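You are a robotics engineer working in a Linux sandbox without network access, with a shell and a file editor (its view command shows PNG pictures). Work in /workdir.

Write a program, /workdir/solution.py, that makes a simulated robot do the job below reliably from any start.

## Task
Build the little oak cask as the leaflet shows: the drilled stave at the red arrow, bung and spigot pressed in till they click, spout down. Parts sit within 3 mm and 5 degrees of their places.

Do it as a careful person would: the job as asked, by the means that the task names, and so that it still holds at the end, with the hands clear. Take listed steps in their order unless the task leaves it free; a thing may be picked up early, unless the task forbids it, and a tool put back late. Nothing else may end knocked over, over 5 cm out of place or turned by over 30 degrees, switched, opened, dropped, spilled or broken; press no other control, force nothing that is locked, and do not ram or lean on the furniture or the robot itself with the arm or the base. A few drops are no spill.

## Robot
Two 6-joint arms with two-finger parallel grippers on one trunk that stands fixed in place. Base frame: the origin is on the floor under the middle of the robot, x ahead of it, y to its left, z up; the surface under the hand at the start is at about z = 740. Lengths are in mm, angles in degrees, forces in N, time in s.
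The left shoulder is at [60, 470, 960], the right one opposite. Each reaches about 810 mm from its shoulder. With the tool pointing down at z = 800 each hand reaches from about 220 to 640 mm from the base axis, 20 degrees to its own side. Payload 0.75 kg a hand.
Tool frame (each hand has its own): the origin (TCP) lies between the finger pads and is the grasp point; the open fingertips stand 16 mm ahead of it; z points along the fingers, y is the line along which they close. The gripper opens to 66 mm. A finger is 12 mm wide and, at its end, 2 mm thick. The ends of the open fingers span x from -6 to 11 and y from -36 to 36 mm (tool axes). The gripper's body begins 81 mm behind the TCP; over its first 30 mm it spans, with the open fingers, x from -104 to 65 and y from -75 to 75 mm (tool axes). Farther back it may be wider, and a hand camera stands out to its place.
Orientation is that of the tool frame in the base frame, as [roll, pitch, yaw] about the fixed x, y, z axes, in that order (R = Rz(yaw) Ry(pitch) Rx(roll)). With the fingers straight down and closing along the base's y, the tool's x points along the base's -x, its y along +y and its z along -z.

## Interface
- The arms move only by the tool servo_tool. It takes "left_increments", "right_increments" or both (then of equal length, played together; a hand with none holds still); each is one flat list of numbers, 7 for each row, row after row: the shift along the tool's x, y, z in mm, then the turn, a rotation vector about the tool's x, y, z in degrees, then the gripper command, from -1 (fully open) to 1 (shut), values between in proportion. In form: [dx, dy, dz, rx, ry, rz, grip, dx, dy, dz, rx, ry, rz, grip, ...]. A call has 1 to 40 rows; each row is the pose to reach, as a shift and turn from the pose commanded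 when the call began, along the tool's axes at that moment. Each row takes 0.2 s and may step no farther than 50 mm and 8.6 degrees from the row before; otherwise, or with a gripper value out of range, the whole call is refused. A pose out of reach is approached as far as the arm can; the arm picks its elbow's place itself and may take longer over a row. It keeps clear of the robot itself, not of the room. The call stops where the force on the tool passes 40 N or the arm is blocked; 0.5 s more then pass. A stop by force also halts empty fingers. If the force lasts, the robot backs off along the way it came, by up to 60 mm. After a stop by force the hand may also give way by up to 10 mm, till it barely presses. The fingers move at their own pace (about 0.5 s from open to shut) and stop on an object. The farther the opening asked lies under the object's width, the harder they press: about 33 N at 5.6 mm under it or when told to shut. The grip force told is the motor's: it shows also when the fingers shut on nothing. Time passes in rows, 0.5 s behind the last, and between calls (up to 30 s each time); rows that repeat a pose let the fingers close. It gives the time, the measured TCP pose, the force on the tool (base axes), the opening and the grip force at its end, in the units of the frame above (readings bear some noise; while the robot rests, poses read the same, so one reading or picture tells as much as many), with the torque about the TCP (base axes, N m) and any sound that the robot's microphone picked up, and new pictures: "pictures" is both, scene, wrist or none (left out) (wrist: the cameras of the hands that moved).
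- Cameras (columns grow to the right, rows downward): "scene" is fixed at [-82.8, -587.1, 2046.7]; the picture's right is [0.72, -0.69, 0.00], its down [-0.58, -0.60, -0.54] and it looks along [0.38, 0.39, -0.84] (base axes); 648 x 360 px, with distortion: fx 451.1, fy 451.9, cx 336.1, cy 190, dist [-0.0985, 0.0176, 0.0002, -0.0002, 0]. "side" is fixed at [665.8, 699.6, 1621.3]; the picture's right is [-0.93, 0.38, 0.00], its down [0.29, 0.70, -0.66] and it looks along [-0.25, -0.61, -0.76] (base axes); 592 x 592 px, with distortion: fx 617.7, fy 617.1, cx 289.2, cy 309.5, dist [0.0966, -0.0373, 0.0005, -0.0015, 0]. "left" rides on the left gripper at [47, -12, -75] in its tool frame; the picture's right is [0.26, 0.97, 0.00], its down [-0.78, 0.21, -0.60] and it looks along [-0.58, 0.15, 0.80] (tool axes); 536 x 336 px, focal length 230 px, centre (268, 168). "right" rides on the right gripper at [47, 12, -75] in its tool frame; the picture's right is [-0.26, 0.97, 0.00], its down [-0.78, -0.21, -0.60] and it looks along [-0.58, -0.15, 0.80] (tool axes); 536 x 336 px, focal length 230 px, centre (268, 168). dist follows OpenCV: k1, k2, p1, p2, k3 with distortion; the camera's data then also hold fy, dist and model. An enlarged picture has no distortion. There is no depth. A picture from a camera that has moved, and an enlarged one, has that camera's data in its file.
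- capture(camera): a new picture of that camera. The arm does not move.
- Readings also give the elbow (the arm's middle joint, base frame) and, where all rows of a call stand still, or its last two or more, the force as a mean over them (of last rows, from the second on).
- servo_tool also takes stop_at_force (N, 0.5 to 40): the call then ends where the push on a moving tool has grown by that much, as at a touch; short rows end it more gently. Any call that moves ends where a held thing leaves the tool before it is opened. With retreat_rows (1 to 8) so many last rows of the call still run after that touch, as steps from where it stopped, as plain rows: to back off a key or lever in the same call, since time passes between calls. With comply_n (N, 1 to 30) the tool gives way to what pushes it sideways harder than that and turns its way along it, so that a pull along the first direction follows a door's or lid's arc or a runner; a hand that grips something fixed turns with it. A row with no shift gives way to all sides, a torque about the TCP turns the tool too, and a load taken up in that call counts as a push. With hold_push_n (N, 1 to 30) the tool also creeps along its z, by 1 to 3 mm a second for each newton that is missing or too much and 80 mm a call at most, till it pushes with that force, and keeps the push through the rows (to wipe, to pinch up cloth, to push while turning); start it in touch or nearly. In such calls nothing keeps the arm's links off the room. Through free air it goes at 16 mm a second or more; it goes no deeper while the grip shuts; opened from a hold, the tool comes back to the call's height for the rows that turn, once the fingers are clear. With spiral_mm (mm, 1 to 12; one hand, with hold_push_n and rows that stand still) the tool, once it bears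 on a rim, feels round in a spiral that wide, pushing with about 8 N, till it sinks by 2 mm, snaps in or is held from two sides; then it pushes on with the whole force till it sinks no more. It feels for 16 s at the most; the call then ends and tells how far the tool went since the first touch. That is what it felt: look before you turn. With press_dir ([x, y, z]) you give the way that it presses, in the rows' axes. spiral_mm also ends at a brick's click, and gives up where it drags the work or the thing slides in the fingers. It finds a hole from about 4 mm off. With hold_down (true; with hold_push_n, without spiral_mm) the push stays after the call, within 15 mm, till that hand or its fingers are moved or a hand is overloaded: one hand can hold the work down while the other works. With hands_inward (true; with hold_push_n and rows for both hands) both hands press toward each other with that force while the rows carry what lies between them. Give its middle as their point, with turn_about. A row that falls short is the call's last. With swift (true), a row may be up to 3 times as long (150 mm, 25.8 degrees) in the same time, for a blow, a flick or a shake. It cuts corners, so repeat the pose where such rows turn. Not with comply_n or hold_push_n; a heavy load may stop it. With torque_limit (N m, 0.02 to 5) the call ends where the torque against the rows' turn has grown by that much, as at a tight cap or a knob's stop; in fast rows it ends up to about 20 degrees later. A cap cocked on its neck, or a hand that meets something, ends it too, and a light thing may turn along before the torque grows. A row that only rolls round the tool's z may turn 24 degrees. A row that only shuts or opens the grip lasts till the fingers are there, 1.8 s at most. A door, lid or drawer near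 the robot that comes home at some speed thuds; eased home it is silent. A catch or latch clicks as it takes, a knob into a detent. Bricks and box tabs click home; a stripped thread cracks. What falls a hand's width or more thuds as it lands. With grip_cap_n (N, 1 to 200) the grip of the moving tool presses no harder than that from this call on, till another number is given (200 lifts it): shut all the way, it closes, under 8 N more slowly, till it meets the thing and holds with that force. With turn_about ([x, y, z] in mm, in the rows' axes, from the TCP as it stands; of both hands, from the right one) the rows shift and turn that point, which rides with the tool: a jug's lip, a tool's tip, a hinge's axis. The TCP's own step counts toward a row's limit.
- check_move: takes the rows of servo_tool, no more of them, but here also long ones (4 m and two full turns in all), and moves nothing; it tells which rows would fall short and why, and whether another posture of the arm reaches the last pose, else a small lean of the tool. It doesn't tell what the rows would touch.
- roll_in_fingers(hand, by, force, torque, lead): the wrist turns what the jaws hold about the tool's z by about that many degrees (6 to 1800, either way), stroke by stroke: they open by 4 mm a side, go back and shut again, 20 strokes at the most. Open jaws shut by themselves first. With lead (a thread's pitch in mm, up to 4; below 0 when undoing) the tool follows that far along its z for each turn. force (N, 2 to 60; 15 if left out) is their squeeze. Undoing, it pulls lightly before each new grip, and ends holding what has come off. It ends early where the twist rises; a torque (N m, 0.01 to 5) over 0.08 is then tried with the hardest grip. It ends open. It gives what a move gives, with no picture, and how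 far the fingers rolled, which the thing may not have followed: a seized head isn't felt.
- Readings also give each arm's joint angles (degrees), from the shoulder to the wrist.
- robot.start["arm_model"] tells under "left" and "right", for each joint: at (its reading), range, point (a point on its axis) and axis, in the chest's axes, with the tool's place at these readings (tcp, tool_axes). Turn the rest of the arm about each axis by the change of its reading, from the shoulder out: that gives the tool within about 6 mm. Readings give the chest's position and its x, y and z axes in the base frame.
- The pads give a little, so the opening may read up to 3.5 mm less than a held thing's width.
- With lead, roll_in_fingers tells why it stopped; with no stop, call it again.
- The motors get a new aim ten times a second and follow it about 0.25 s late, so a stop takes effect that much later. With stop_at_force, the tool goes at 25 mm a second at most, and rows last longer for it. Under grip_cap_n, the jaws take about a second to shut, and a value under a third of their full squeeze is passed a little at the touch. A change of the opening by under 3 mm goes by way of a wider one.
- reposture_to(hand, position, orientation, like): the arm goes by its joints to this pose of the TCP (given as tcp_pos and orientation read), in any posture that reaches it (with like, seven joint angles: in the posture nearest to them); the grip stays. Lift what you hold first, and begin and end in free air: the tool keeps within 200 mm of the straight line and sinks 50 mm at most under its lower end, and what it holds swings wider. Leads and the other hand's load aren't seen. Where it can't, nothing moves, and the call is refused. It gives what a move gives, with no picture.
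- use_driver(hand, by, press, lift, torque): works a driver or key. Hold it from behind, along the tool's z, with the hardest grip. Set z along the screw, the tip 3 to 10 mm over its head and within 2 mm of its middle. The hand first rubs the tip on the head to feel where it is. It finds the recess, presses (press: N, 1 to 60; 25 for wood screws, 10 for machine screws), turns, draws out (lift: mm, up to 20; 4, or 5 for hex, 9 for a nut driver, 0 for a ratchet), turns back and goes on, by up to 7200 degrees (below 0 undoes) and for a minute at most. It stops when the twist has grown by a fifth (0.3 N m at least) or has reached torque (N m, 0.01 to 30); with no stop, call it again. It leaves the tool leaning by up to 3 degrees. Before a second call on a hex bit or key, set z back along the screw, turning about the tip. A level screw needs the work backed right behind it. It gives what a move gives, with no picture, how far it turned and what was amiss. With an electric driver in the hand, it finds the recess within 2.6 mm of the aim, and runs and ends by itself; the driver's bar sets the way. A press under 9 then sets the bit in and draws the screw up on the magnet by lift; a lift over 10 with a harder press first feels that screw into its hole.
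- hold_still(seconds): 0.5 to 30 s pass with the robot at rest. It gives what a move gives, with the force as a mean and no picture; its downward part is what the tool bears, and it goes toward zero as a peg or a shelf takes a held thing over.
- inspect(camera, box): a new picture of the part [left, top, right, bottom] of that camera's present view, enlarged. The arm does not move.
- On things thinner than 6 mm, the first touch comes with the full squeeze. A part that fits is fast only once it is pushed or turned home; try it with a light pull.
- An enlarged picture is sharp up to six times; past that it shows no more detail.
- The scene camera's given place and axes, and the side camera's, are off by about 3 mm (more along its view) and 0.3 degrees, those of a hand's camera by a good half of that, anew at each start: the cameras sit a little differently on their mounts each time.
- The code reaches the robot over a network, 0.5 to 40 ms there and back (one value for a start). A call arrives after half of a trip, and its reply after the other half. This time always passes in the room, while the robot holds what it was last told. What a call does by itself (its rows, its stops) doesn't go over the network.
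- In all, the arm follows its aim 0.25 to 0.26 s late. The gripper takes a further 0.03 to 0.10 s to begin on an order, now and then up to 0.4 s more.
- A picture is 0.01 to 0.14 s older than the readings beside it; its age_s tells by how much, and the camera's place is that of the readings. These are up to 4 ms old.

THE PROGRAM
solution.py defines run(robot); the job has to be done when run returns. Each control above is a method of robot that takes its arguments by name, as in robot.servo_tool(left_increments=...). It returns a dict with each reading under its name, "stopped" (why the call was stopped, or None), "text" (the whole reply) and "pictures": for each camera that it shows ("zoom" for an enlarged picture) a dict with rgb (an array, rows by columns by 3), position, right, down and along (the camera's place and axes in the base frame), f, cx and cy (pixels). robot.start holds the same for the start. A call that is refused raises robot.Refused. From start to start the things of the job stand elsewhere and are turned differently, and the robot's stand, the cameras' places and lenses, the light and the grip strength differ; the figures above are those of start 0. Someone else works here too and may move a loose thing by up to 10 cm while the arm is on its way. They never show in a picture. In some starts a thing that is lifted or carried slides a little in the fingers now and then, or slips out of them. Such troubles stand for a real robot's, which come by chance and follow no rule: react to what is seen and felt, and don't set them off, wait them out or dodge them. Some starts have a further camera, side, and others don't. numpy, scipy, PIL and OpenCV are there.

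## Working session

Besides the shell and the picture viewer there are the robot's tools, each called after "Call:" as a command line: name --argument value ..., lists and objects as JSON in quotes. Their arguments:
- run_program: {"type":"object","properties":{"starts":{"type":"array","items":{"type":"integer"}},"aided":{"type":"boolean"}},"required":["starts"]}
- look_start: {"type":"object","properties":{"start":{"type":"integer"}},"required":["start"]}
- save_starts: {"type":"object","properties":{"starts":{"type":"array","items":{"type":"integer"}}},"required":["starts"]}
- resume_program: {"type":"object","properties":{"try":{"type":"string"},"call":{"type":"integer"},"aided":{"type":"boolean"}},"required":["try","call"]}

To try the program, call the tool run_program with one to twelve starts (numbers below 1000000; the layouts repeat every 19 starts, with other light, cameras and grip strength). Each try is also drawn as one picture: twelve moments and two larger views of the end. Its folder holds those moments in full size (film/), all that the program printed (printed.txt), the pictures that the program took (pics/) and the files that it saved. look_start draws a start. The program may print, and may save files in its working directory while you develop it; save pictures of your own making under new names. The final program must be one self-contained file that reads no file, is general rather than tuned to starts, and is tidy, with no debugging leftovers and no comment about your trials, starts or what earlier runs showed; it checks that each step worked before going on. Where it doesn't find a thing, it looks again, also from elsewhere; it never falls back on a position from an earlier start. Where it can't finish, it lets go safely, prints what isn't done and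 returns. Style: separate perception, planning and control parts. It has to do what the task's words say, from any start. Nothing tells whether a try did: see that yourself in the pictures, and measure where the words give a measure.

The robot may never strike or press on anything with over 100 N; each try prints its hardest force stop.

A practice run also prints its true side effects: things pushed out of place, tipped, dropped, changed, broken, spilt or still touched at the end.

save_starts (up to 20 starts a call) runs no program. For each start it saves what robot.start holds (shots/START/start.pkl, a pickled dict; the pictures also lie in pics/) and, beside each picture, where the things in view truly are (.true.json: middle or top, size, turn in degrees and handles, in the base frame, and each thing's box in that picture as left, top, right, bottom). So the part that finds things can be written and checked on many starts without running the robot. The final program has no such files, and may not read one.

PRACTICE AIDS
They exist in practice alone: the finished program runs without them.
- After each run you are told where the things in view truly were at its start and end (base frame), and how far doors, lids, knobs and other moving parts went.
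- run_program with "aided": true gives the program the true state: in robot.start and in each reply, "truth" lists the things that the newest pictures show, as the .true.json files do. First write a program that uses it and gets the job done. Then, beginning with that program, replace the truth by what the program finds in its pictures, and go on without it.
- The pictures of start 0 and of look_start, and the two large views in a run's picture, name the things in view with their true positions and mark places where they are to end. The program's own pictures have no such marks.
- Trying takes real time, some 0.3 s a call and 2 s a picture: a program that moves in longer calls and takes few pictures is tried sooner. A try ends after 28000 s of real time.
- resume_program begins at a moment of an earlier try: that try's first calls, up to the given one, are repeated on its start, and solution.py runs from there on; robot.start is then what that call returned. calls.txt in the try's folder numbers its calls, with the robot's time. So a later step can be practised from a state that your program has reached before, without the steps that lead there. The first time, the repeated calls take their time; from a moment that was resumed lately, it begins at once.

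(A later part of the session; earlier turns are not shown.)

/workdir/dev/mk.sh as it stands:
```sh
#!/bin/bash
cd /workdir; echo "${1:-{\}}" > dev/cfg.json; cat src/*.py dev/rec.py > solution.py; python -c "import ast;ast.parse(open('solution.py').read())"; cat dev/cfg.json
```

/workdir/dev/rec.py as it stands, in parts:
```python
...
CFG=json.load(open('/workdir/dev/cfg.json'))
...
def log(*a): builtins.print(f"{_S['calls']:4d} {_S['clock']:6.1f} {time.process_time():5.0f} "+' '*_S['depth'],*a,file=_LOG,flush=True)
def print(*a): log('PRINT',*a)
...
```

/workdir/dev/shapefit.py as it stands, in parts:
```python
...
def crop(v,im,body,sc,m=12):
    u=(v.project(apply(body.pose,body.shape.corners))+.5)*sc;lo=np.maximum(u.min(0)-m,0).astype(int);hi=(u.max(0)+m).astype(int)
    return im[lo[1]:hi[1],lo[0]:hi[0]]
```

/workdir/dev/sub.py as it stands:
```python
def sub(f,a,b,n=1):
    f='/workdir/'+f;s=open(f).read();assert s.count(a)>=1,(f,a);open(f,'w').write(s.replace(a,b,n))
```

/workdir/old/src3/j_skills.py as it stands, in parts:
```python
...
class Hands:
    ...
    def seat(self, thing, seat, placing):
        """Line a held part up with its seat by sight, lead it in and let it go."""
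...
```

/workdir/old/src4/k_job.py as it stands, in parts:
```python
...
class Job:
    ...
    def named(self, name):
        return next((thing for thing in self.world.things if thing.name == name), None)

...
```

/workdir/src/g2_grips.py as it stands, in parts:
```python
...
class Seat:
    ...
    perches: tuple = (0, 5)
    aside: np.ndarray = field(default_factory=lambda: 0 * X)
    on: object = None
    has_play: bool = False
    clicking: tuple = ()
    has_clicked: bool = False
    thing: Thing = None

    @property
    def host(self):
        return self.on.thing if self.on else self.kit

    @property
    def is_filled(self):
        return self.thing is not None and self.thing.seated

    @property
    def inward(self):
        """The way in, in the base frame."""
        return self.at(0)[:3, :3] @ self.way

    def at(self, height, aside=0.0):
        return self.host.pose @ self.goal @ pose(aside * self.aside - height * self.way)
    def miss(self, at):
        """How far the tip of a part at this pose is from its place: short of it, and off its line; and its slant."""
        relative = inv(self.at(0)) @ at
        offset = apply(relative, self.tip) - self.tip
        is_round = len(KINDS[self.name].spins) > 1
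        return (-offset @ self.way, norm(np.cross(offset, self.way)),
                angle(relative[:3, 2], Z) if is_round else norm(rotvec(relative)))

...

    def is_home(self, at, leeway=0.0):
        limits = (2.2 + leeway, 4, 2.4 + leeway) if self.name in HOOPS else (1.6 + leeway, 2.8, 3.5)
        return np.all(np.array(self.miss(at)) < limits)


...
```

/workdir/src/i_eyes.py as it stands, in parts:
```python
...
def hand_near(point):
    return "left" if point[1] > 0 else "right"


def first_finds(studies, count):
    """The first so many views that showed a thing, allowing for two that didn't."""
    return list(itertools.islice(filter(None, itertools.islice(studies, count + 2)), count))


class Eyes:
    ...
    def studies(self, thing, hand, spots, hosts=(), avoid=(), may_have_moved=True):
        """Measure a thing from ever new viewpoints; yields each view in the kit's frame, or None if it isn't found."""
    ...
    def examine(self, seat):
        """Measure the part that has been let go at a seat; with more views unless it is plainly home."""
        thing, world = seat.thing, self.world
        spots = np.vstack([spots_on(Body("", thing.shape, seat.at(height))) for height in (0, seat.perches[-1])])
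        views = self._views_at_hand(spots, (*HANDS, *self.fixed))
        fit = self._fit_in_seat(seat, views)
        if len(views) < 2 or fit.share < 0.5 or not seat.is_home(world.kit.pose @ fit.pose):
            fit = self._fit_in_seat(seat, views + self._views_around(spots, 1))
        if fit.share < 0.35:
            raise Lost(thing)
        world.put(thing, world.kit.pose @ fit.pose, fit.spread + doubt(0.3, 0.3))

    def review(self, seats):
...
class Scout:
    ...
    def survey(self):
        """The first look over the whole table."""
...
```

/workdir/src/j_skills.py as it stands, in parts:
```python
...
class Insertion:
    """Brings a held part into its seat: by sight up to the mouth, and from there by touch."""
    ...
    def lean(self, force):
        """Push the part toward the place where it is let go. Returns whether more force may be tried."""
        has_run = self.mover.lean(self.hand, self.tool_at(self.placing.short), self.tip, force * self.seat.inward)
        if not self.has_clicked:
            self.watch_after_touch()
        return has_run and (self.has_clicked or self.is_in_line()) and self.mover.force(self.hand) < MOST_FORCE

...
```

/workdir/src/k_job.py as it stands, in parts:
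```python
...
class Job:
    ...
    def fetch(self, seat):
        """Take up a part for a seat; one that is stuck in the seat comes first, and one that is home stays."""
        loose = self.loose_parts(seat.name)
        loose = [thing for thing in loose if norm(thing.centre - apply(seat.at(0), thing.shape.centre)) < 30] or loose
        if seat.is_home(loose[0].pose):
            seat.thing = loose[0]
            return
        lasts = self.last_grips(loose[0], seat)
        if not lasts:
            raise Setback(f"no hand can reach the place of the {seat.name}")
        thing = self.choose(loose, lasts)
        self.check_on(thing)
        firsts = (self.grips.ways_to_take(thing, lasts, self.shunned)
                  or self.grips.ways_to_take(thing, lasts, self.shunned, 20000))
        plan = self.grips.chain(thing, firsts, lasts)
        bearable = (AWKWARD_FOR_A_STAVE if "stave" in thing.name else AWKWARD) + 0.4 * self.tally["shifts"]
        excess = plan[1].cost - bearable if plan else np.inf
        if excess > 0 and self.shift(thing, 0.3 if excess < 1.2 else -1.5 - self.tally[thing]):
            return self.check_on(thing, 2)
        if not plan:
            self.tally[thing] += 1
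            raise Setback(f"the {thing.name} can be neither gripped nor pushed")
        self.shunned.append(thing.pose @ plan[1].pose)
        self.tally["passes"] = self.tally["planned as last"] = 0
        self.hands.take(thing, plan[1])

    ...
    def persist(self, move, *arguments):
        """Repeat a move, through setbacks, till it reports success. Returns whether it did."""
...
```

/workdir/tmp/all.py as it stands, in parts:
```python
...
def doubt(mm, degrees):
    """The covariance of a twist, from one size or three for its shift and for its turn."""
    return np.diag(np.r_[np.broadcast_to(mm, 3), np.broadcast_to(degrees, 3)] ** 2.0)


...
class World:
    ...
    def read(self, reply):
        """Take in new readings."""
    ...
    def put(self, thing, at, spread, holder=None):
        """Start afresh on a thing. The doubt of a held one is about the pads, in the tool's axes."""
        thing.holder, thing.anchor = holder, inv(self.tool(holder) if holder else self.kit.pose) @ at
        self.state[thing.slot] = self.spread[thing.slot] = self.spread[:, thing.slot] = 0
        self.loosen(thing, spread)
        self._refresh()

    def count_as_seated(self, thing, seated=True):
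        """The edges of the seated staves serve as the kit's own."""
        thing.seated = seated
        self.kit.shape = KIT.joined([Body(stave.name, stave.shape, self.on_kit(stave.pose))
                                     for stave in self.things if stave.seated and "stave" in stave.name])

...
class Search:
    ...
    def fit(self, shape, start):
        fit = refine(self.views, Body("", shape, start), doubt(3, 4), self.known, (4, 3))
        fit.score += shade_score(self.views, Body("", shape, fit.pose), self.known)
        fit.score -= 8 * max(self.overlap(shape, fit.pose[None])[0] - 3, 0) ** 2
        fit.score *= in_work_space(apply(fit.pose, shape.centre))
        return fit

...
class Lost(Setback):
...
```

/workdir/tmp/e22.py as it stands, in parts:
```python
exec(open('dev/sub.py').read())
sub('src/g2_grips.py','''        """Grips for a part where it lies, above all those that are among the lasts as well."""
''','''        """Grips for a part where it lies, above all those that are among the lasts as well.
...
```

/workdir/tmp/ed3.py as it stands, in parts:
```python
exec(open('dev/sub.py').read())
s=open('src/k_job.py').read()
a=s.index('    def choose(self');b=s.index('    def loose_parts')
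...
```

View /workdir/runs/032_start108/film.png

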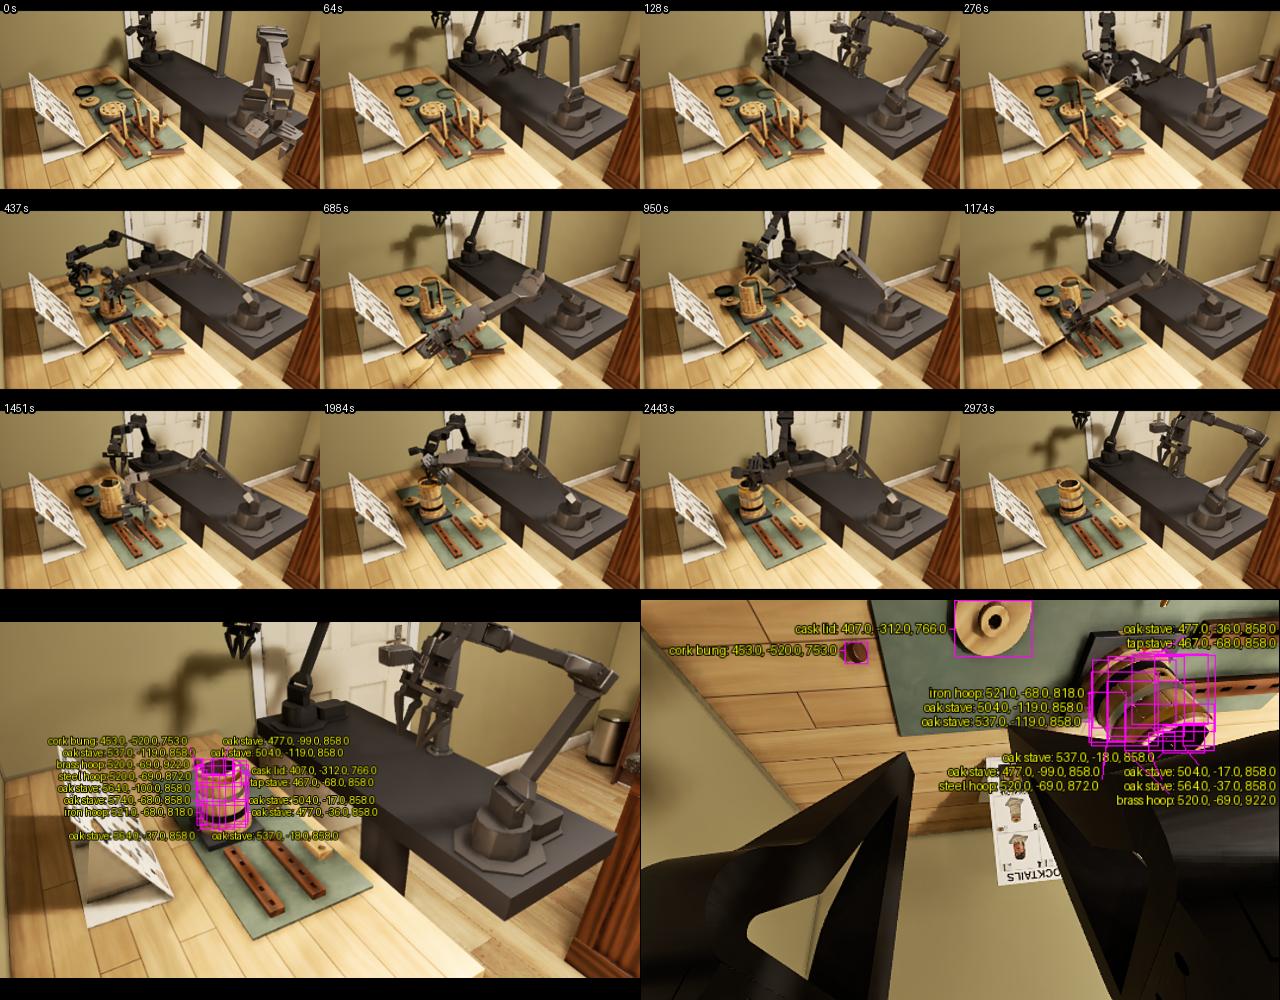

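```bash
cd /workdir && cat > tmp/sheet.py <<'EOF'
import sys,glob,os
from PIL import Image,ImageDraw
run,a,b,step=sys.argv[1],*map(int,sys.argv[2:5]);W=int(sys.argv[5]) if len(sys.argv)>5 else 200
T={int(l.split()[0]):l.split()[1] for l in open(f'runs/{run}/calls.txt') if l.split() and l.split()[0].isdigit()}
F=sorted([(int(os.path.basename(f).split('_')[0]),f) for f in glob.glob(f'runs/{run}/pics/*.png')]);F=[x for x in F if a<=x[0]<=b][::step]
n=1600//W;H=W*336//536;im=Image.new('RGB',(n*W,H*((len(F)+n-1)//n)));D=ImageDraw.Draw(im)
for k,(c,f) in enumerate(F):
    im.paste(Image.open(f).resize((W,H)),(k%n*W,k//n*H));D.text((k%n*W+2,k//n*H),f'{os.path.basename(f)[:-4]} {T.get(c)}','yellow')
im.save('tmp/m.png');print(len(F))
EOF
awk '$2>1940 && $2<1950' runs/032_start108/calls.txt | head -2; python tmp/sheet.py 032_start108 1170 1792 4
```

```text
1225 1941.4 s servo_tool
1226 1944.0 s servo_tool
79
```

View /workdir/tmp/m.png

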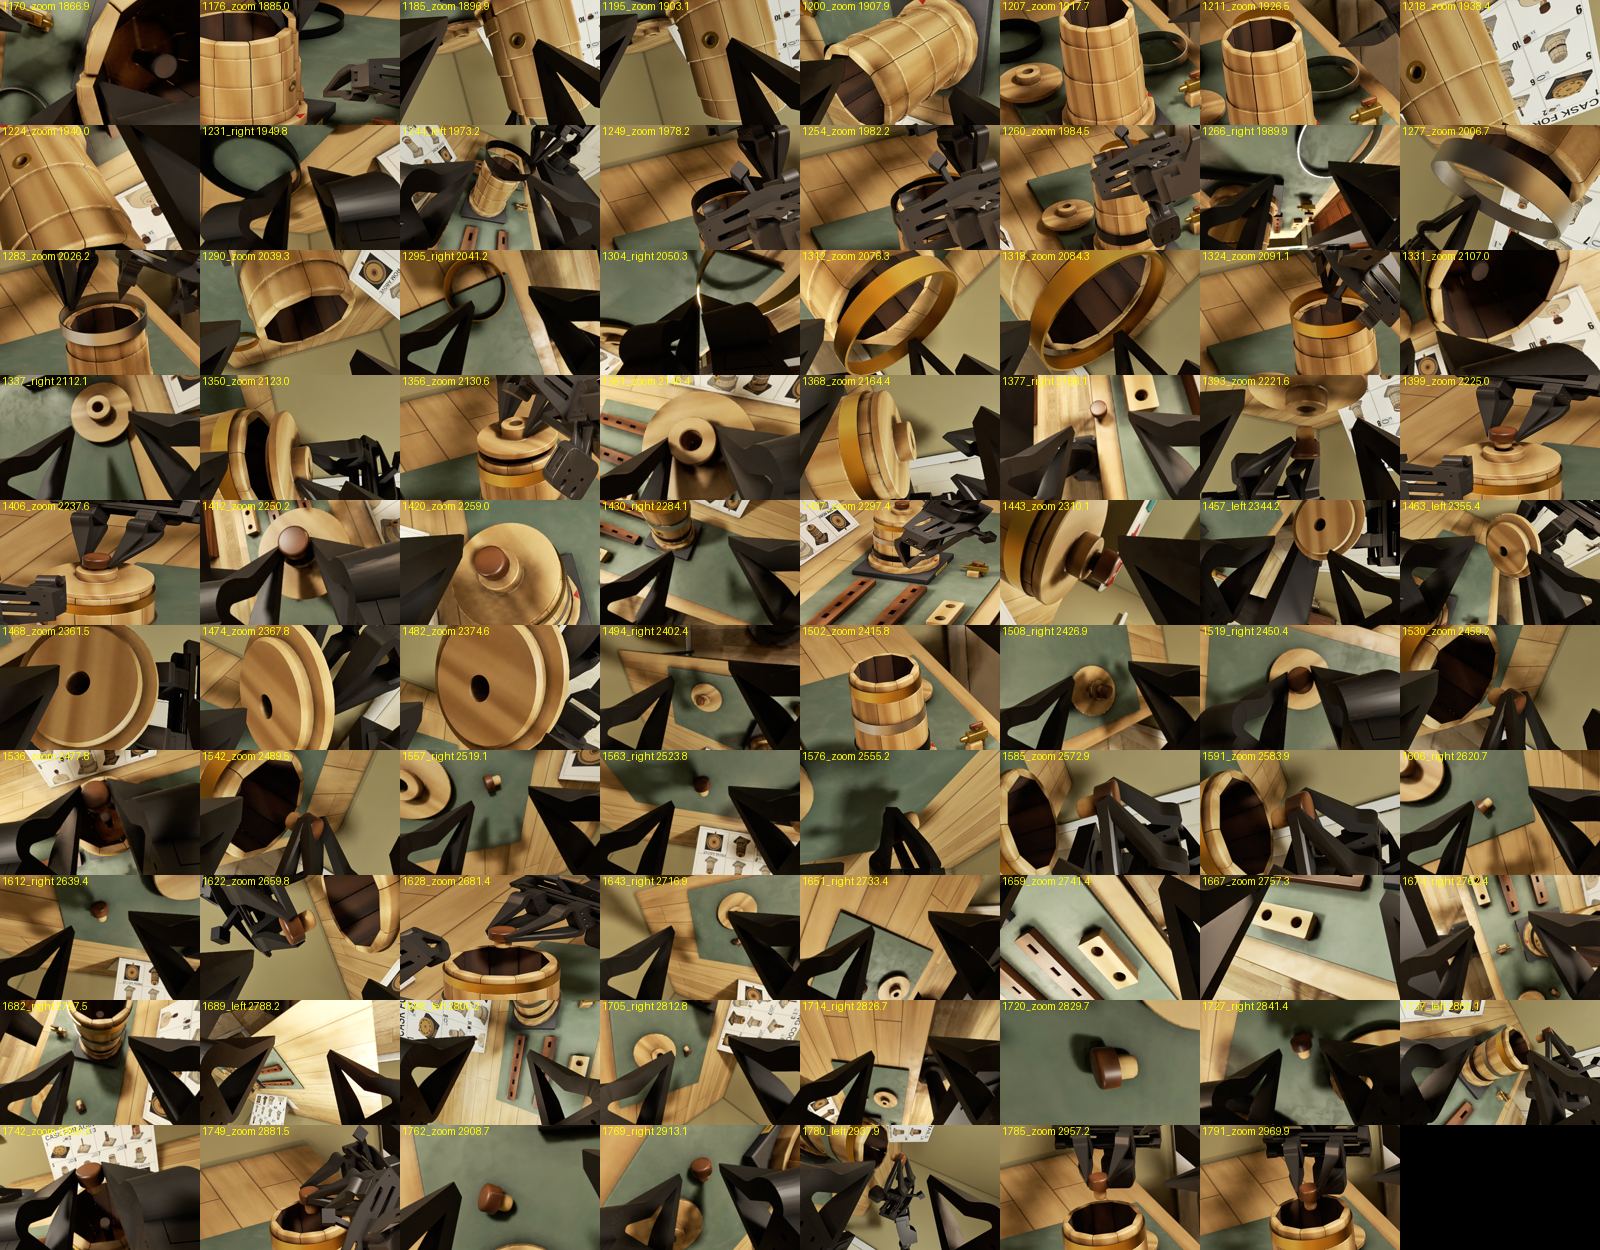

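```bash
cd /workdir && python tmp/sheet.py 032_start108 1386 1452 1 266; sed -n '1384,1456p' runs/032_start108/calls.txt | awk '{printf "%s %s %s; ", $1,$2,substr($4,1,5)}'
```

```text
33
1384 2201.5 servo; 1385 2202.8 servo; 1386 2204.8 servo; 1387 2205.9 servo; 1388 2212.0 servo; 1389 2212.0 captu; 1390 2218.7 servo; 1391 2218.7 captu; 1392 2219.3 inspe; 1393 2221.6 servo; 1394 2221.6 captu; 1395 2222.2 inspe; 1396 2224.4 servo; 1397 2224.5 captu; 1398 2224.9 inspe; 1399 2225.0 captu; 1400 2228.7 servo; 1401 2228.7 captu; 1402 2229.1 inspe; 1403 2234.0 servo; 1404 2234.0 captu; 1405 2234.5 inspe; 1406 2237.6 servo; 1407 2237.6 captu; 1408 2238.1 inspe; 1409 2243.5 servo; 1410 2244.8 servo; 1411 2244.8 captu; 1412 2250.2 servo; 1413 2250.2 captu; 1414 2253.0 servo; 1415 2253.0 captu; 1416 2253.4 inspe; 1417 2255.7 servo; 1418 2255.7 captu; 1419 2256.1 inspe; 1420 2259.0 servo; 1421 2261.3 servo; 1422 2263.1 servo; 1423 2266.0 servo; 1424 2271.3 servo; 1425 2275.1 servo; 1426 2275.1 captu; 1427 2279.5 servo; 1428 2279.5 captu; 1429 2284.1 servo; 1430 2284.1 captu; 1431 2288.3 servo; 1432 2288.3 captu; 1433 2292.8 servo; 1434 2292.8 captu; 1435 2297.4 servo; 1436 2297.4 inspe; 1437 2297.4 inspe; 1438 2306.4 servo; 1439 2306.4 captu; 1440 2306.5 inspe; 1441 2309.9 servo; 1442 2309.9 captu; 1443 2310.1 inspe; 1444 2317.2 servo; 1445 2317.3 captu; 1446 2319.2 servo; 1447 2319.2 captu; 1448 2322.2 servo; 1449 2323.9 servo; 1450 2325.3 servo; 1451 2327.2 servo; 1452 2327.2 captu; 1453 2333.5 servo; 1454 2335.7 servo; 1455 2336.5 repos; 1456 2338.2 servo; 
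```

View /workdir/tmp/m.png

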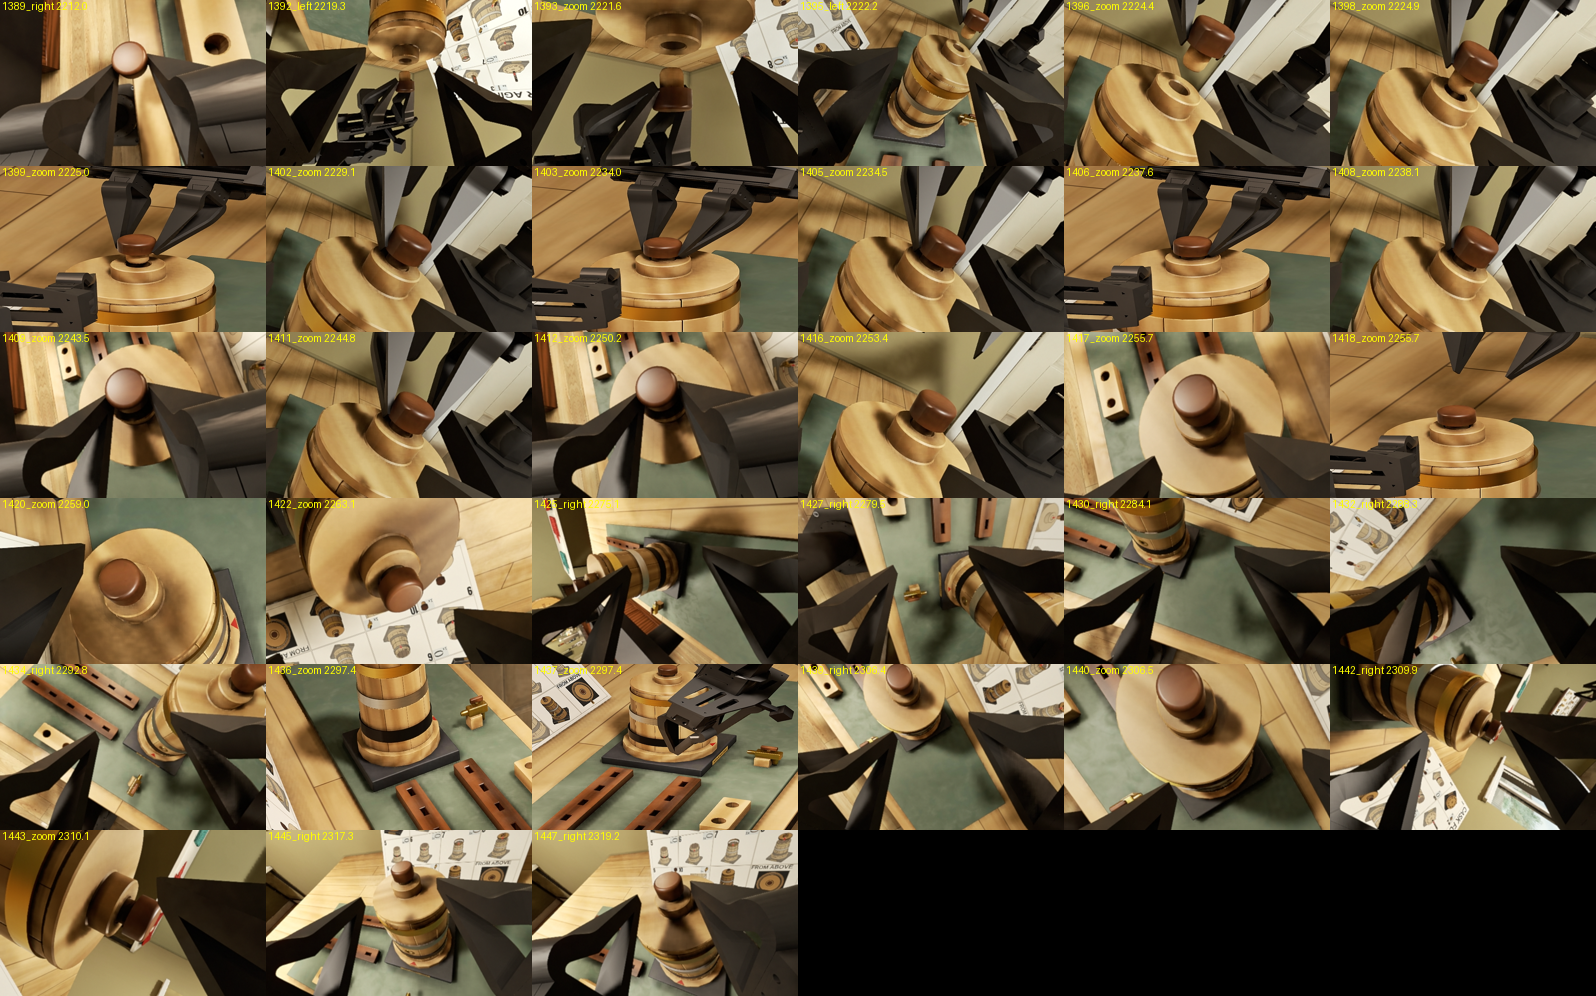

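```bash
cd /workdir && sed -n '236,390p' src/i_eyes.py; sed -n '/def put/,/def doubt_between/p' src/e_world.py
```

```text
            at = self.world.kit.pose @ fit.pose
            return fit.in_sight > 40 and (fit.share < 0.35 or not seat.is_home(at, 0.8) or seat.is_off_centre(at))

        return list(filter(is_amiss, seats))


class Scout:
    """Finds the kit and the parts whose places aren't known."""

    def __init__(self, eyes):
        self.eyes, self.mover, self.planner, self.world = eyes, eyes.mover, eyes.planner, eyes.world
        self.searches = Counter()

    def get_bearings(self):
        """Find the kit and the leaflet, and learn how each arm differs from its readings."""
        world, mover = self.world, self.mover
        for hand in HANDS:
            world.measure_fingers(hand, mover.picture(hand))
            mover.regain_aim(hand)
            mover.follow(hand, REST[hand])
        table = apply(IN_FRONT, box(-240, 330, -450, 450, TABLE_LEVEL, 10))
        views = [(camera, mover.picture(camera, table)) for camera in self.eyes.fixed]
        if not [1 for camera, view in views if world.measure(camera, view, world.kit, samples=8000)]:
            raise Setback("the kit isn't to be seen")
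        if not world.named("leaflet"):
            leaflet = world.add("leaflet", LEAFLET, world.kit.pose @ pose([190, 0, TABLE_LEVEL]),
                                doubt([20, 35, 2], [0.3, 1.5, 9]))
            world.measure(*views[0], leaflet)
        base = spots_on(world.kit, world.kit.pose[:3, 3], 120)
        for hand in HANDS:
            found = 0
            for _ in itertools.islice(self.eyes.tour(hand, base, (270, 360), (45, 85)), 5):
                view = mover.picture(hand)
                world.measure_fingers(hand, view)
                found += bool(world.measure(hand, view, world.kit, (30, 0.4, 5), samples=5000))
                if found == 2:
                    break
            mover.park(hand)
        return True

    def _gather_views(self, zone, count):
        """Views of a zone from several sides, in the kit's frame."""
        world, eyes = self.world, self.eyes
        hand = hand_near(apply(world.kit.pose, np.r_[zone.mean(0), 0]))
        self.mover.park(OTHER[hand])
        spots = np.stack(np.meshgrid(*np.linspace(*zone, 9).T), -1).reshape(-1, 2)
        spots = apply(world.kit.pose, np.c_[spots, floor_heights(spots) + 30])
        around, views = spots if np.ptp(zone, axis=0).max() < 200 else None, []
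        for _ in itertools.islice(eyes.tour(hand, spots, (240, 380), (50, 88)), count + 2):
            view, found = eyes.look(hand, around=around)
            views += [view.seen_from(world.kit.pose)] if found else []
            if len(views) == count:
                break
        self.mover.park(hand)
        return views + [eyes.look(camera, around=spots)[0].seen_from(world.kit.pose) for camera in eyes.fixed]

    def lacking(self, name):
        """How many parts of this name are nowhere in the world; the tap stave counts as a stave."""
        if "stave" in name:
            return 10 - len(self.world.named("stave") + self.world.named("tap stave"))
        return 1 - len(self.world.named(name))

    def _check_known(self, zone, views):
        """Correct the leaflet; correct or forget the loose parts in a zone. Returns all things, in the kit's frame."""
        world = self.world
        bodies = {thing: thing.moved(inv(world.kit.pose)) for thing in world.things}
        for thing, body in list(bodies.items()):
            others = [other for other in bodies.values() if other is not body]
            if thing.name == "leaflet":
                fit = locate(views, body, doubt([10, 10, 2], [0.3, 1, 4]), others, samples=3000)
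                is_there, is_gone = fit.score > 60 and fit.share > 0.55, False
            elif thing.name in KINDS and not thing.seated and within(zone, body.centre):
                fit = refine(views, body, doubt(2, 2), others)
                is_there, is_gone = fit.share >= 0.42, fit.share < 0.42 and fit.in_sight > 20
            else:
                continue
            if is_there:
                body.pose = fit.pose
                world.put(thing, world.kit.pose @ fit.pose, fit.spread + doubt(1, 1))
            if is_gone:
                world.forget(thing)
                del bodies[thing]
        return bodies.values()

    def take_stock(self, zone, names, count, last_places=()):
        """Look over a zone: check the loose parts known there, and seek the lacking ones of these names."""
        world, views = self.world, self._gather_views(zone, count)
        search = Search(views, self._check_known(zone, views))

        def add(name, fit):
            thing = world.add(name, KINDS[name].shape, world.kit.pose @ fit.pose, fit.spread + doubt(1, 1))
            if name == "stave":
                thing.drilled = drilled_score(views, fit.pose, search.known)
            else:
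                search.explain(Body(name, thing.shape, fit.pose))

        def near_last_places(shape):
            return [locate(views, Body("", shape, at), doubt(10, 10), search.known, samples=6000).pose for at in last_places]

        for name in [name for name in HOMES if name in names and self.lacking(name)]:
            fit = search.fit(KINDS[name].shape, HOMES[name])
            if fit.score > LEAST_SCORES[name] and fit.share > 0.5:
                add(name, fit)
        if any("stave" in name for name in names) and self.lacking("stave"):
            for fit in search.staves(self.lacking("stave"), near_last_places(STAVE)):
                add("stave", fit)
        for name in [name for name in names if name in LEAST_SCORES and self.lacking(name)]:
            shape = KINDS[name].shape
            nearby = near_last_places(shape) + ([HOMES[name]] if name in HOMES else [])
            fits = [search.fit(shape, at) for at in (*nearby, *search.resting(shape, KINDS[name].rests, zone))]
            if name in HOOPS:
                fits = [fit for fit in fits if hoop_metal(views, Body(name, shape, fit.pose), search.known) == name]
            best = max(fits, key=lambda fit: fit.score, default=None)
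            if best and best.score > LEAST_SCORES[name]:
                add(name, best)

    def survey(self):
        """The first look over the whole table."""
        self.take_stock(RIGHT_ZONE, ["lid", *HOOPS], 4)
        self.take_stock(LEFT_ZONE, ["stick", "stave"], 8)
        self.planner.unseen_height = 12
        self.take_stock(HOLDER_ZONE, ["stick", "bung"], 3)
        self.take_stock(REST_ZONE, ["spigot"], 2)
        return True

    def seek(self, name):
        """Look for a part where it usually is; when asked again, in one wider zone after another."""
        zones = (USUAL_ZONES[name], *WIDE_ZONES)
        self.searches[name] += 1
        self.take_stock(zones[(self.searches[name] - 1) % len(zones)], [name], 6)

    def seek_around(self, thing):
        """Give up what was known of a part, and look for it around its last place."""
        at = self.world.on_kit(thing.pose)
        self.world.forget(thing)
        zone = np.clip(apply(at, thing.shape.centre)[:2] + [[-150], [150]], *WORK_SPACE[:, :2])
        self.take_stock(zone, [thing.name], 5, [at])

    def find_tap_stave(self):
        """Look closely at the staves, the likeliest first, till one shows the tap hole."""
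        eyes = self.eyes
        for thing in sorted(self.world.named("stave"), key=lambda thing: -thing.drilled):
            views = first_finds(eyes.studies(thing, hand_near(thing.centre), spots_on(thing, apply(thing.pose, TAP_HOLE))), 2)
            eyes.check_ends(thing, views)
            thing.drilled = drilled_score(views, self.world.on_kit(thing.pose), [thing.moved(inv(self.world.kit.pose)),
                                                                                 *eyes.others_on_kit(thing)])
            if thing.drilled > 5:
                thing.name, thing.shape = "tap stave", TAP_STAVE
                return
    def put(self, thing, at, spread, holder=None):
        """Start afresh on a thing. The doubt of a held one is about the pads, in the tool's axes."""
        thing.holder, thing.anchor = holder, inv(self.tool(holder) if holder else self.kit.pose) @ at
        self.state[thing.slot] = self.spread[thing.slot] = self.spread[:, thing.slot] = 0
        self.loosen(thing, spread)
        self._refresh()

    def count_as_seated(self, thing, seated=True):
        """The edges of the seated staves serve as the kit's own."""
        thing.seated = seated
        self.kit.shape = KIT.joined([Body(stave.name, stave.shape, self.on_kit(stave.pose))
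                                     for stave in self.things if stave.seated and "stave" in stave.name])

    def loosen(self, thing, spread):
        self.spread[np.ix_(thing.slot, thing.slot)] += spread

    def named(self, name):
        return [thing for thing in self.things if thing.name == name]

    def held_by(self, hand):
        return [thing for thing in self.things if thing.holder == hand]

    def arm(self, hand):
        return arm_bodies(hand, *self.reach(hand, self.joints[hand]), self.opening[hand])

    def in_the_way(self, name):
        """The parts of the robot that can hide things from this camera."""
        return [body for hand in HANDS for body in self.arm(hand)
                if hand != name or body.shape in FINGERS.values()]

    def view(self, name, picture):
        return View(picture, self.camera(name), self.in_the_way(name))

    def measure(self, name, view, thing, sure=(4.0, 0.3, 1.5), **search):
        """Find a thing in the view just taken by this camera, and learn from it if it is clear."""
        others = [other for other in self.things if other is not thing]
        noise, ray = doubt(0.15, 0.08), thing.centre - view.eye
        noise[:3, :3] += np.outer(ray, ray) * (0 if thing is self.kit else 0.003) ** 2
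        return self._measure(name, view, thing, lambda state: self._pose_of(thing, state),
                             others, sure, noise, search)

    def measure_fingers(self, hand, view):
        """Learn where the camera sits on the hand from the open fingers in its view."""
        view = copy.copy(view)
        view.occluders = []
        return self._measure(hand, view, Body(hand, OPEN_FINGERS, self.tool(hand)),
                             lambda state: self.tool(hand, state), [], (8.0, 0.35, 2.0), doubt(0.5, 0.5), {})

    def _measure(self, name, view, body, pose_of, others, sure, noise, search):
        camera, start = self.camera(name), pose_of(self.state)

        def seeming_twist(state):
            return body.shape.twist(start, camera @ inv(self.camera(name, state)) @ pose_of(state))

        slopes = seeming_twist(self.state + 0.01 * np.eye(len(self.state))).T / 0.01
        expected = slopes @ self.spread @ slopes.T + noise
        view.pose = camera
        fit = locate([view], body, expected, others, **search)
        if np.any(np.array([fit.score, fit.share + min(fit.score, 16) / 400, fit.lead]) < sure):
            return None
        gain = self.spread @ slopes.T @ np.linalg.inv(expected)
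        seen, change = body.shape.twist(start, fit.pose), np.zeros(len(self.state))
        for _ in range(3):
            change = gain @ (seen - seeming_twist(self.state + change) + slopes @ change)
        self.state += change
        self.spread -= gain @ (expected - fit.spread) @ gain.T
        self.spread = (self.spread + self.spread.T) / 2
        self._refresh()
        view.pose, view.occluders = self.camera(name), self.in_the_way(name)
        return fit

    def doubt_between(self, thing, point, other):
```

```bash
cd /workdir && python - <<'EOF'
import glob,os
from PIL import Image,ImageDraw
S=[100,101,102,103,104,105,106,107,109]
im=Image.new('RGB',(1600,5*250));D=ImageDraw.Draw(im)
for k,s in enumerate(S):
    F=sorted([(int(os.path.basename(f).split('_')[0]),f) for f in glob.glob(f'runs/032_start{s}/pics/*.png')])
    film=Image.open(f'runs/032_start{s}/film.png')
    x,y=k%2*800,k//2*250
    im.paste(film.crop((0,600,1280,1000)).resize((800,250)),(x,y));D.text((x+3,y+3),str(s),'cyan')
im.save('tmp/m.png')
print(Image.open('runs/032_start100/film/11_1810s.png').size)
im=Image.new('RGB',(1600,3*300));D=ImageDraw.Draw(im)
for k,s in enumerate(S):
    f=sorted(glob.glob(f'runs/032_start{s}/film/*.png'))[-1];im.paste(Image.open(f).resize((533,300)),(k%3*533,k//3*300));D.text((k%3*533+3,k//3*300+3),str(s),'cyan')
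im.save('tmp/m2.png')
EOF
grep -h "miss fit bung\|miss fit spigot" runs/0[12]*/log.txt | cut -c1-140 | tail -30; grep -l "miss fit bung" runs/0*/log.txt; grep -n "seat.on\|hosts" src/*.py
```

```text
(640, 400)
 108  224.7    54   miss fit bung 2 views 41/0.44/218 [1.31 2.31 2.74] home
 112  233.2    56   miss fit bung 4 views 68/0.41/433 [0.42 2.01 3.65] NOT HOME
 128  261.7    57   miss fit bung 1 views 32/0.56/111 [5.48 3.65 2.15] NOT HOME
 134  274.1    59   miss fit bung 3 views 84/0.51/328 [0.57 3.01 3.5 ] NOT HOME
 149  299.8    60   miss fit bung 1 views 35/0.57/111 [3.44 2.   2.2 ] NOT HOME
 153  309.2    62   miss fit bung 3 views 58/0.45/303 [0.41 3.18 2.69] NOT HOME
 219  418.6    83   miss fit bung 3 views 56/0.43/325 [1.16 4.06 1.97] NOT HOME
 223  428.7    85   miss fit bung 3 views 56/0.43/325 [1.16 4.06 1.97] NOT HOME
 154  317.2    82   miss fit spigot 2 views -58/0.03/256 [4.55 1.32 3.85] NOT HOME
 158  326.8    85   miss fit spigot 4 views -79/0.13/600 [ 0.58  2.84 13.33] NOT HOME
 250  533.9   117   miss fit spigot 1 views -27/0.00/107 [-0.1   0.14  0.2 ] home
 255  551.7   119   miss fit spigot 1 views -27/0.00/107 [-0.1   0.14  0.2 ] home
 262  583.8   151   miss fit spigot 1 views -6/0.22/154 [-3.31  1.2   6.14] NOT HOME
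 266  595.7   154   miss fit spigot 2 views -26/0.18/349 [2.17 4.18 3.16] NOT HOME
 892 1741.6   411   miss fit bung 3 views 73/0.49/305 [4.43 0.68 2.11] NOT HOME
 896 1749.4   413   miss fit bung 5 views 118/0.47/528 [4.34 0.62 1.97] NOT HOME
 917 1905.9   479   miss fit spigot 3 views 95/0.61/275 [3.13 1.86 7.7 ] NOT HOME
 921 1919.7   481   miss fit spigot 5 views 164/0.60/481 [3.18 1.77 7.84] NOT HOME
 860 1693.5   446   miss fit bung 4 views 83/0.45/417 [2.95 1.6  1.88] NOT HOME
 864 1701.5   448   miss fit bung 6 views 123/0.45/630 [3.01 1.31 1.94] NOT HOME
runs/021_start0/log.txt
runs/024_start42/log.txt
runs/026_start41/log.txt
src/i_eyes.py:138:    def studies(self, thing, hand, spots, hosts=(), avoid=(), may_have_moved=True):
src/i_eyes.py:145:            close, also = self.look_closely(hand, [*hosts, thing], spots, sure=AS_EXPECTED if thing in found else CLEARLY)
src/i_eyes.py:152:    def watch(self, thing, seat, spots, hosts=()):
src/i_eyes.py:159:            seen |= thing in self.look_closely(camera, [*hosts, thing], spots)[1]
src/j_skills.py:219:        self.hosts = [seat.host] if seat.on else []
src/j_skills.py:258:        yield from self.eyes.studies(self.thing, OTHER[self.hand], self.spots, self.hosts, avoid, may_have_moved=False)
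src/j_skills.py:263:        seen = self.eyes.watch(thing, seat, self.spots, self.hosts)
src/j_skills.py:266:            seen = self.eyes.watch(thing, seat, self.spots, self.hosts)
src/j_skills.py:291:        views = first_finds(self.eyes.studies(thing, OTHER[hand], np.vstack([self.spots, at_mouth]), self.hosts, avoid), 2)
src/j_skills.py:381:            if seat.on:
src/j_skills.py:382:                self.hands.slide_to_middle(hand, seat.on)
```

View /workdir/tmp/m2.png

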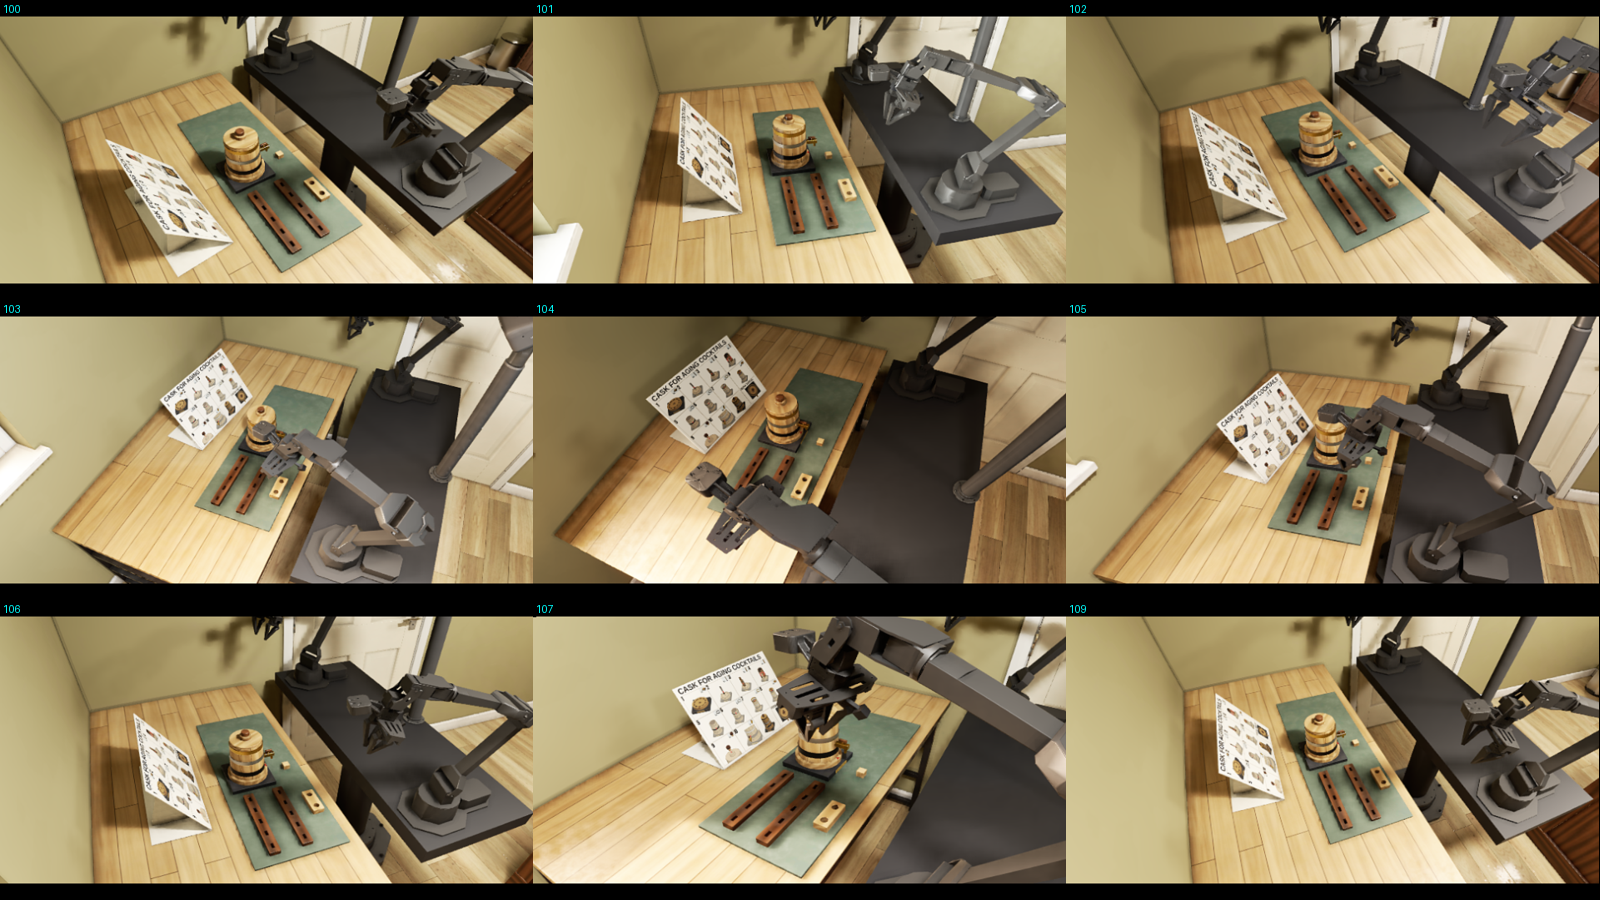

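```bash
cd /workdir && cat > tmp/spig.py <<'EOF'
import glob,os,sys
from PIL import Image,ImageDraw
R=sys.argv[1:]
im=Image.new('RGB',(1600,(len(R)+1)//2*250));D=ImageDraw.Draw(im)
for k,r in enumerate(R):
    F=sorted([(int(os.path.basename(f).split('_')[0]),f) for f in glob.glob(f'runs/{r}/pics/*.png')])
    for j,(c,f) in enumerate(F[-2:]):
        x,y=k%2*800+j*400,k//2*250;im.paste(Image.open(f).resize((400,250)),(x,y));D.text((x+3,y+3),f'{r} {c}','cyan')
im.save('tmp/m.png')
EOF
python tmp/spig.py 032_start10{0,1,2,3,4,5,6,7,9}
cat > tmp/e23.py <<'EOF'
exec(open('dev/sub.py').read())
sub('src/g2_grips.py','''    @property
    def is_filled(self):
''','''    @property
    def loose_hosts(self):
        return [self.host] if self.on else []

    @property
    def is_filled(self):
''')
sub('src/g2_grips.py','''    def is_home(self, at, leeway=0.0):
''','''    def is_wedged(self, at):
        """Whether a bung is so far in that it would take the lid along if it were pulled."""
        return bool(self.on) and np.all(np.abs(self.miss(at)) < (self.engage - 5, 7, 25))

    def is_home(self, at, leeway=0.0):
''')
sub('src/j_skills.py','''        self.hosts = [seat.host] if seat.on else []
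''','''        self.hosts = seat.loose_hosts
''')
sub('src/i_eyes.py','''        if fit.share < 0.35:
            raise Lost(thing)
        world.put(thing, world.kit.pose @ fit.pose, fit.spread + doubt(0.3, 0.3))
''','''        if fit.share >= 0.35:
            world.put(thing, world.kit.pose @ fit.pose, fit.spread + doubt(0.3, 0.3))
        elif not seat.clicking or not first_finds(self.studies(thing, hand_near(thing.centre), spots, seat.loose_hosts), 2):
            raise Lost(thing)
''')
sub('src/k_job.py','''one that is stuck in the seat comes first, and one that is home stays."""''','''one that is stuck in the seat comes first, and one that is home or wedged stays."""''')
sub('src/k_job.py','''        if seat.is_home(loose[0].pose):
''','''        if seat.is_home(loose[0].pose) or seat.is_wedged(loose[0].pose):
''')
EOF
python tmp/e23.py
cat > dev/x_bung.py <<'EOF'
def experiment(J):
    s=int(os.getcwd().split('start')[-1]);w=J.world
    J.persist(J.scout.get_bearings);J.scout.survey()
    lid,bung=J.stages[1][-2:];lid.thing=w.named('lid')[0];w.count_as_seated(lid.thing)
    def weak(self):self.lean(4);return True
    Insertion.press_home=weak
    fis=Eyes._fit_in_seat;Eyes._fit_in_seat=lambda self,seat,views:replace(fis(self,seat,views),share=0.)
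    ex=Eyes.examine;n=[s%2]
    def examine(self,seat):
        if time.time()-_T0>CFG['limit']:raise _Stop
        if n[0]:n[0]=0;raise Lost(seat.thing)
        ex(self,seat);log('STATE',np.array(seat.miss(seat.thing.pose)))
    Eyes.examine=examine
    log('READY',J.persist(J.advance,bung),bung.has_clicked)
EOF
sed -n '/^def run(/,$p' dev/rec.py; grep -n "Job.advance\|_adv" dev/rec.py; dev/mk.sh '{"limit":330,"exp":"/workdir/dev/x_bung.py"}'; timeout 100 python -u dev/mock.py 3 14 2>&1 | tail -4
```

```text
def run(robot):
    global _J
    ck=None
    if CFG.get('resume'):
        ck=pickle.load(open(CFG['resume'],'rb'));start=pickle.load(open(os.path.dirname(CFG['resume'])+'/start.pkl','rb'))
    _J=J=Job(Proxy(robot,start if ck else robot.start))
    if ck:
        restore(J,ck);_S.update(ck['S'])
        log('resumed',ck['tcp'],[robot.start.get(h+'_tcp_pos') for h in HANDS])
        if 'left_tcp_pos' in robot.start:J.mover._take(robot.start)
        if any(s.thing for s in J.stages[1]):J.stages=J.stages[1:]
    try:
        if CFG.get('exp'):exec(open(CFG['exp']).read(),globals());experiment(J)
        else:
            if ck or J.prepare():J.assemble()
            J.persist(J.withdraw)
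    except _Stop:pass
    except Exception:log(traceback.format_exc());builtins.print('EXC',traceback.format_exc()[-300:])
    _flush();log('END',resource.getrusage(0).ru_maxrss//1024,'MB',round(time.time()-_T0),'s',{k:(_RN[k],round(_RT[k])) for k in _RT},os.cpu_count(),cv2.getNumThreads(),{k:v for k,v in os.environ.items() if 'THREADS' in k});builtins.print('seated',sum(t.seated for t in J.world.things),'cpu',round(time.process_time()))
115:_adv=Job.advance
116:def _advance(self,seat):
124:    return _adv(self,seat)
125:Job.advance=_advance;_T0=time.time()
{"limit":330,"exp":"/workdir/dev/x_bung.py"}
14 lid   grip right c0.0 f30 w40   insert right c0.1 s0.0 o52 tilt45 | True cpu 2 sim 40
15 bung   grip right c1.4 f61 w28   insert right c0.2 s0.0 o40 tilt45 | True cpu 2 sim 43
16 spigot   grip right c0.2 f42 w15   insert right c0.2 s0.0 o28 tilt30 | True cpu 2 sim 46
sim 160 calls 63 pics 48 cpu 8
```

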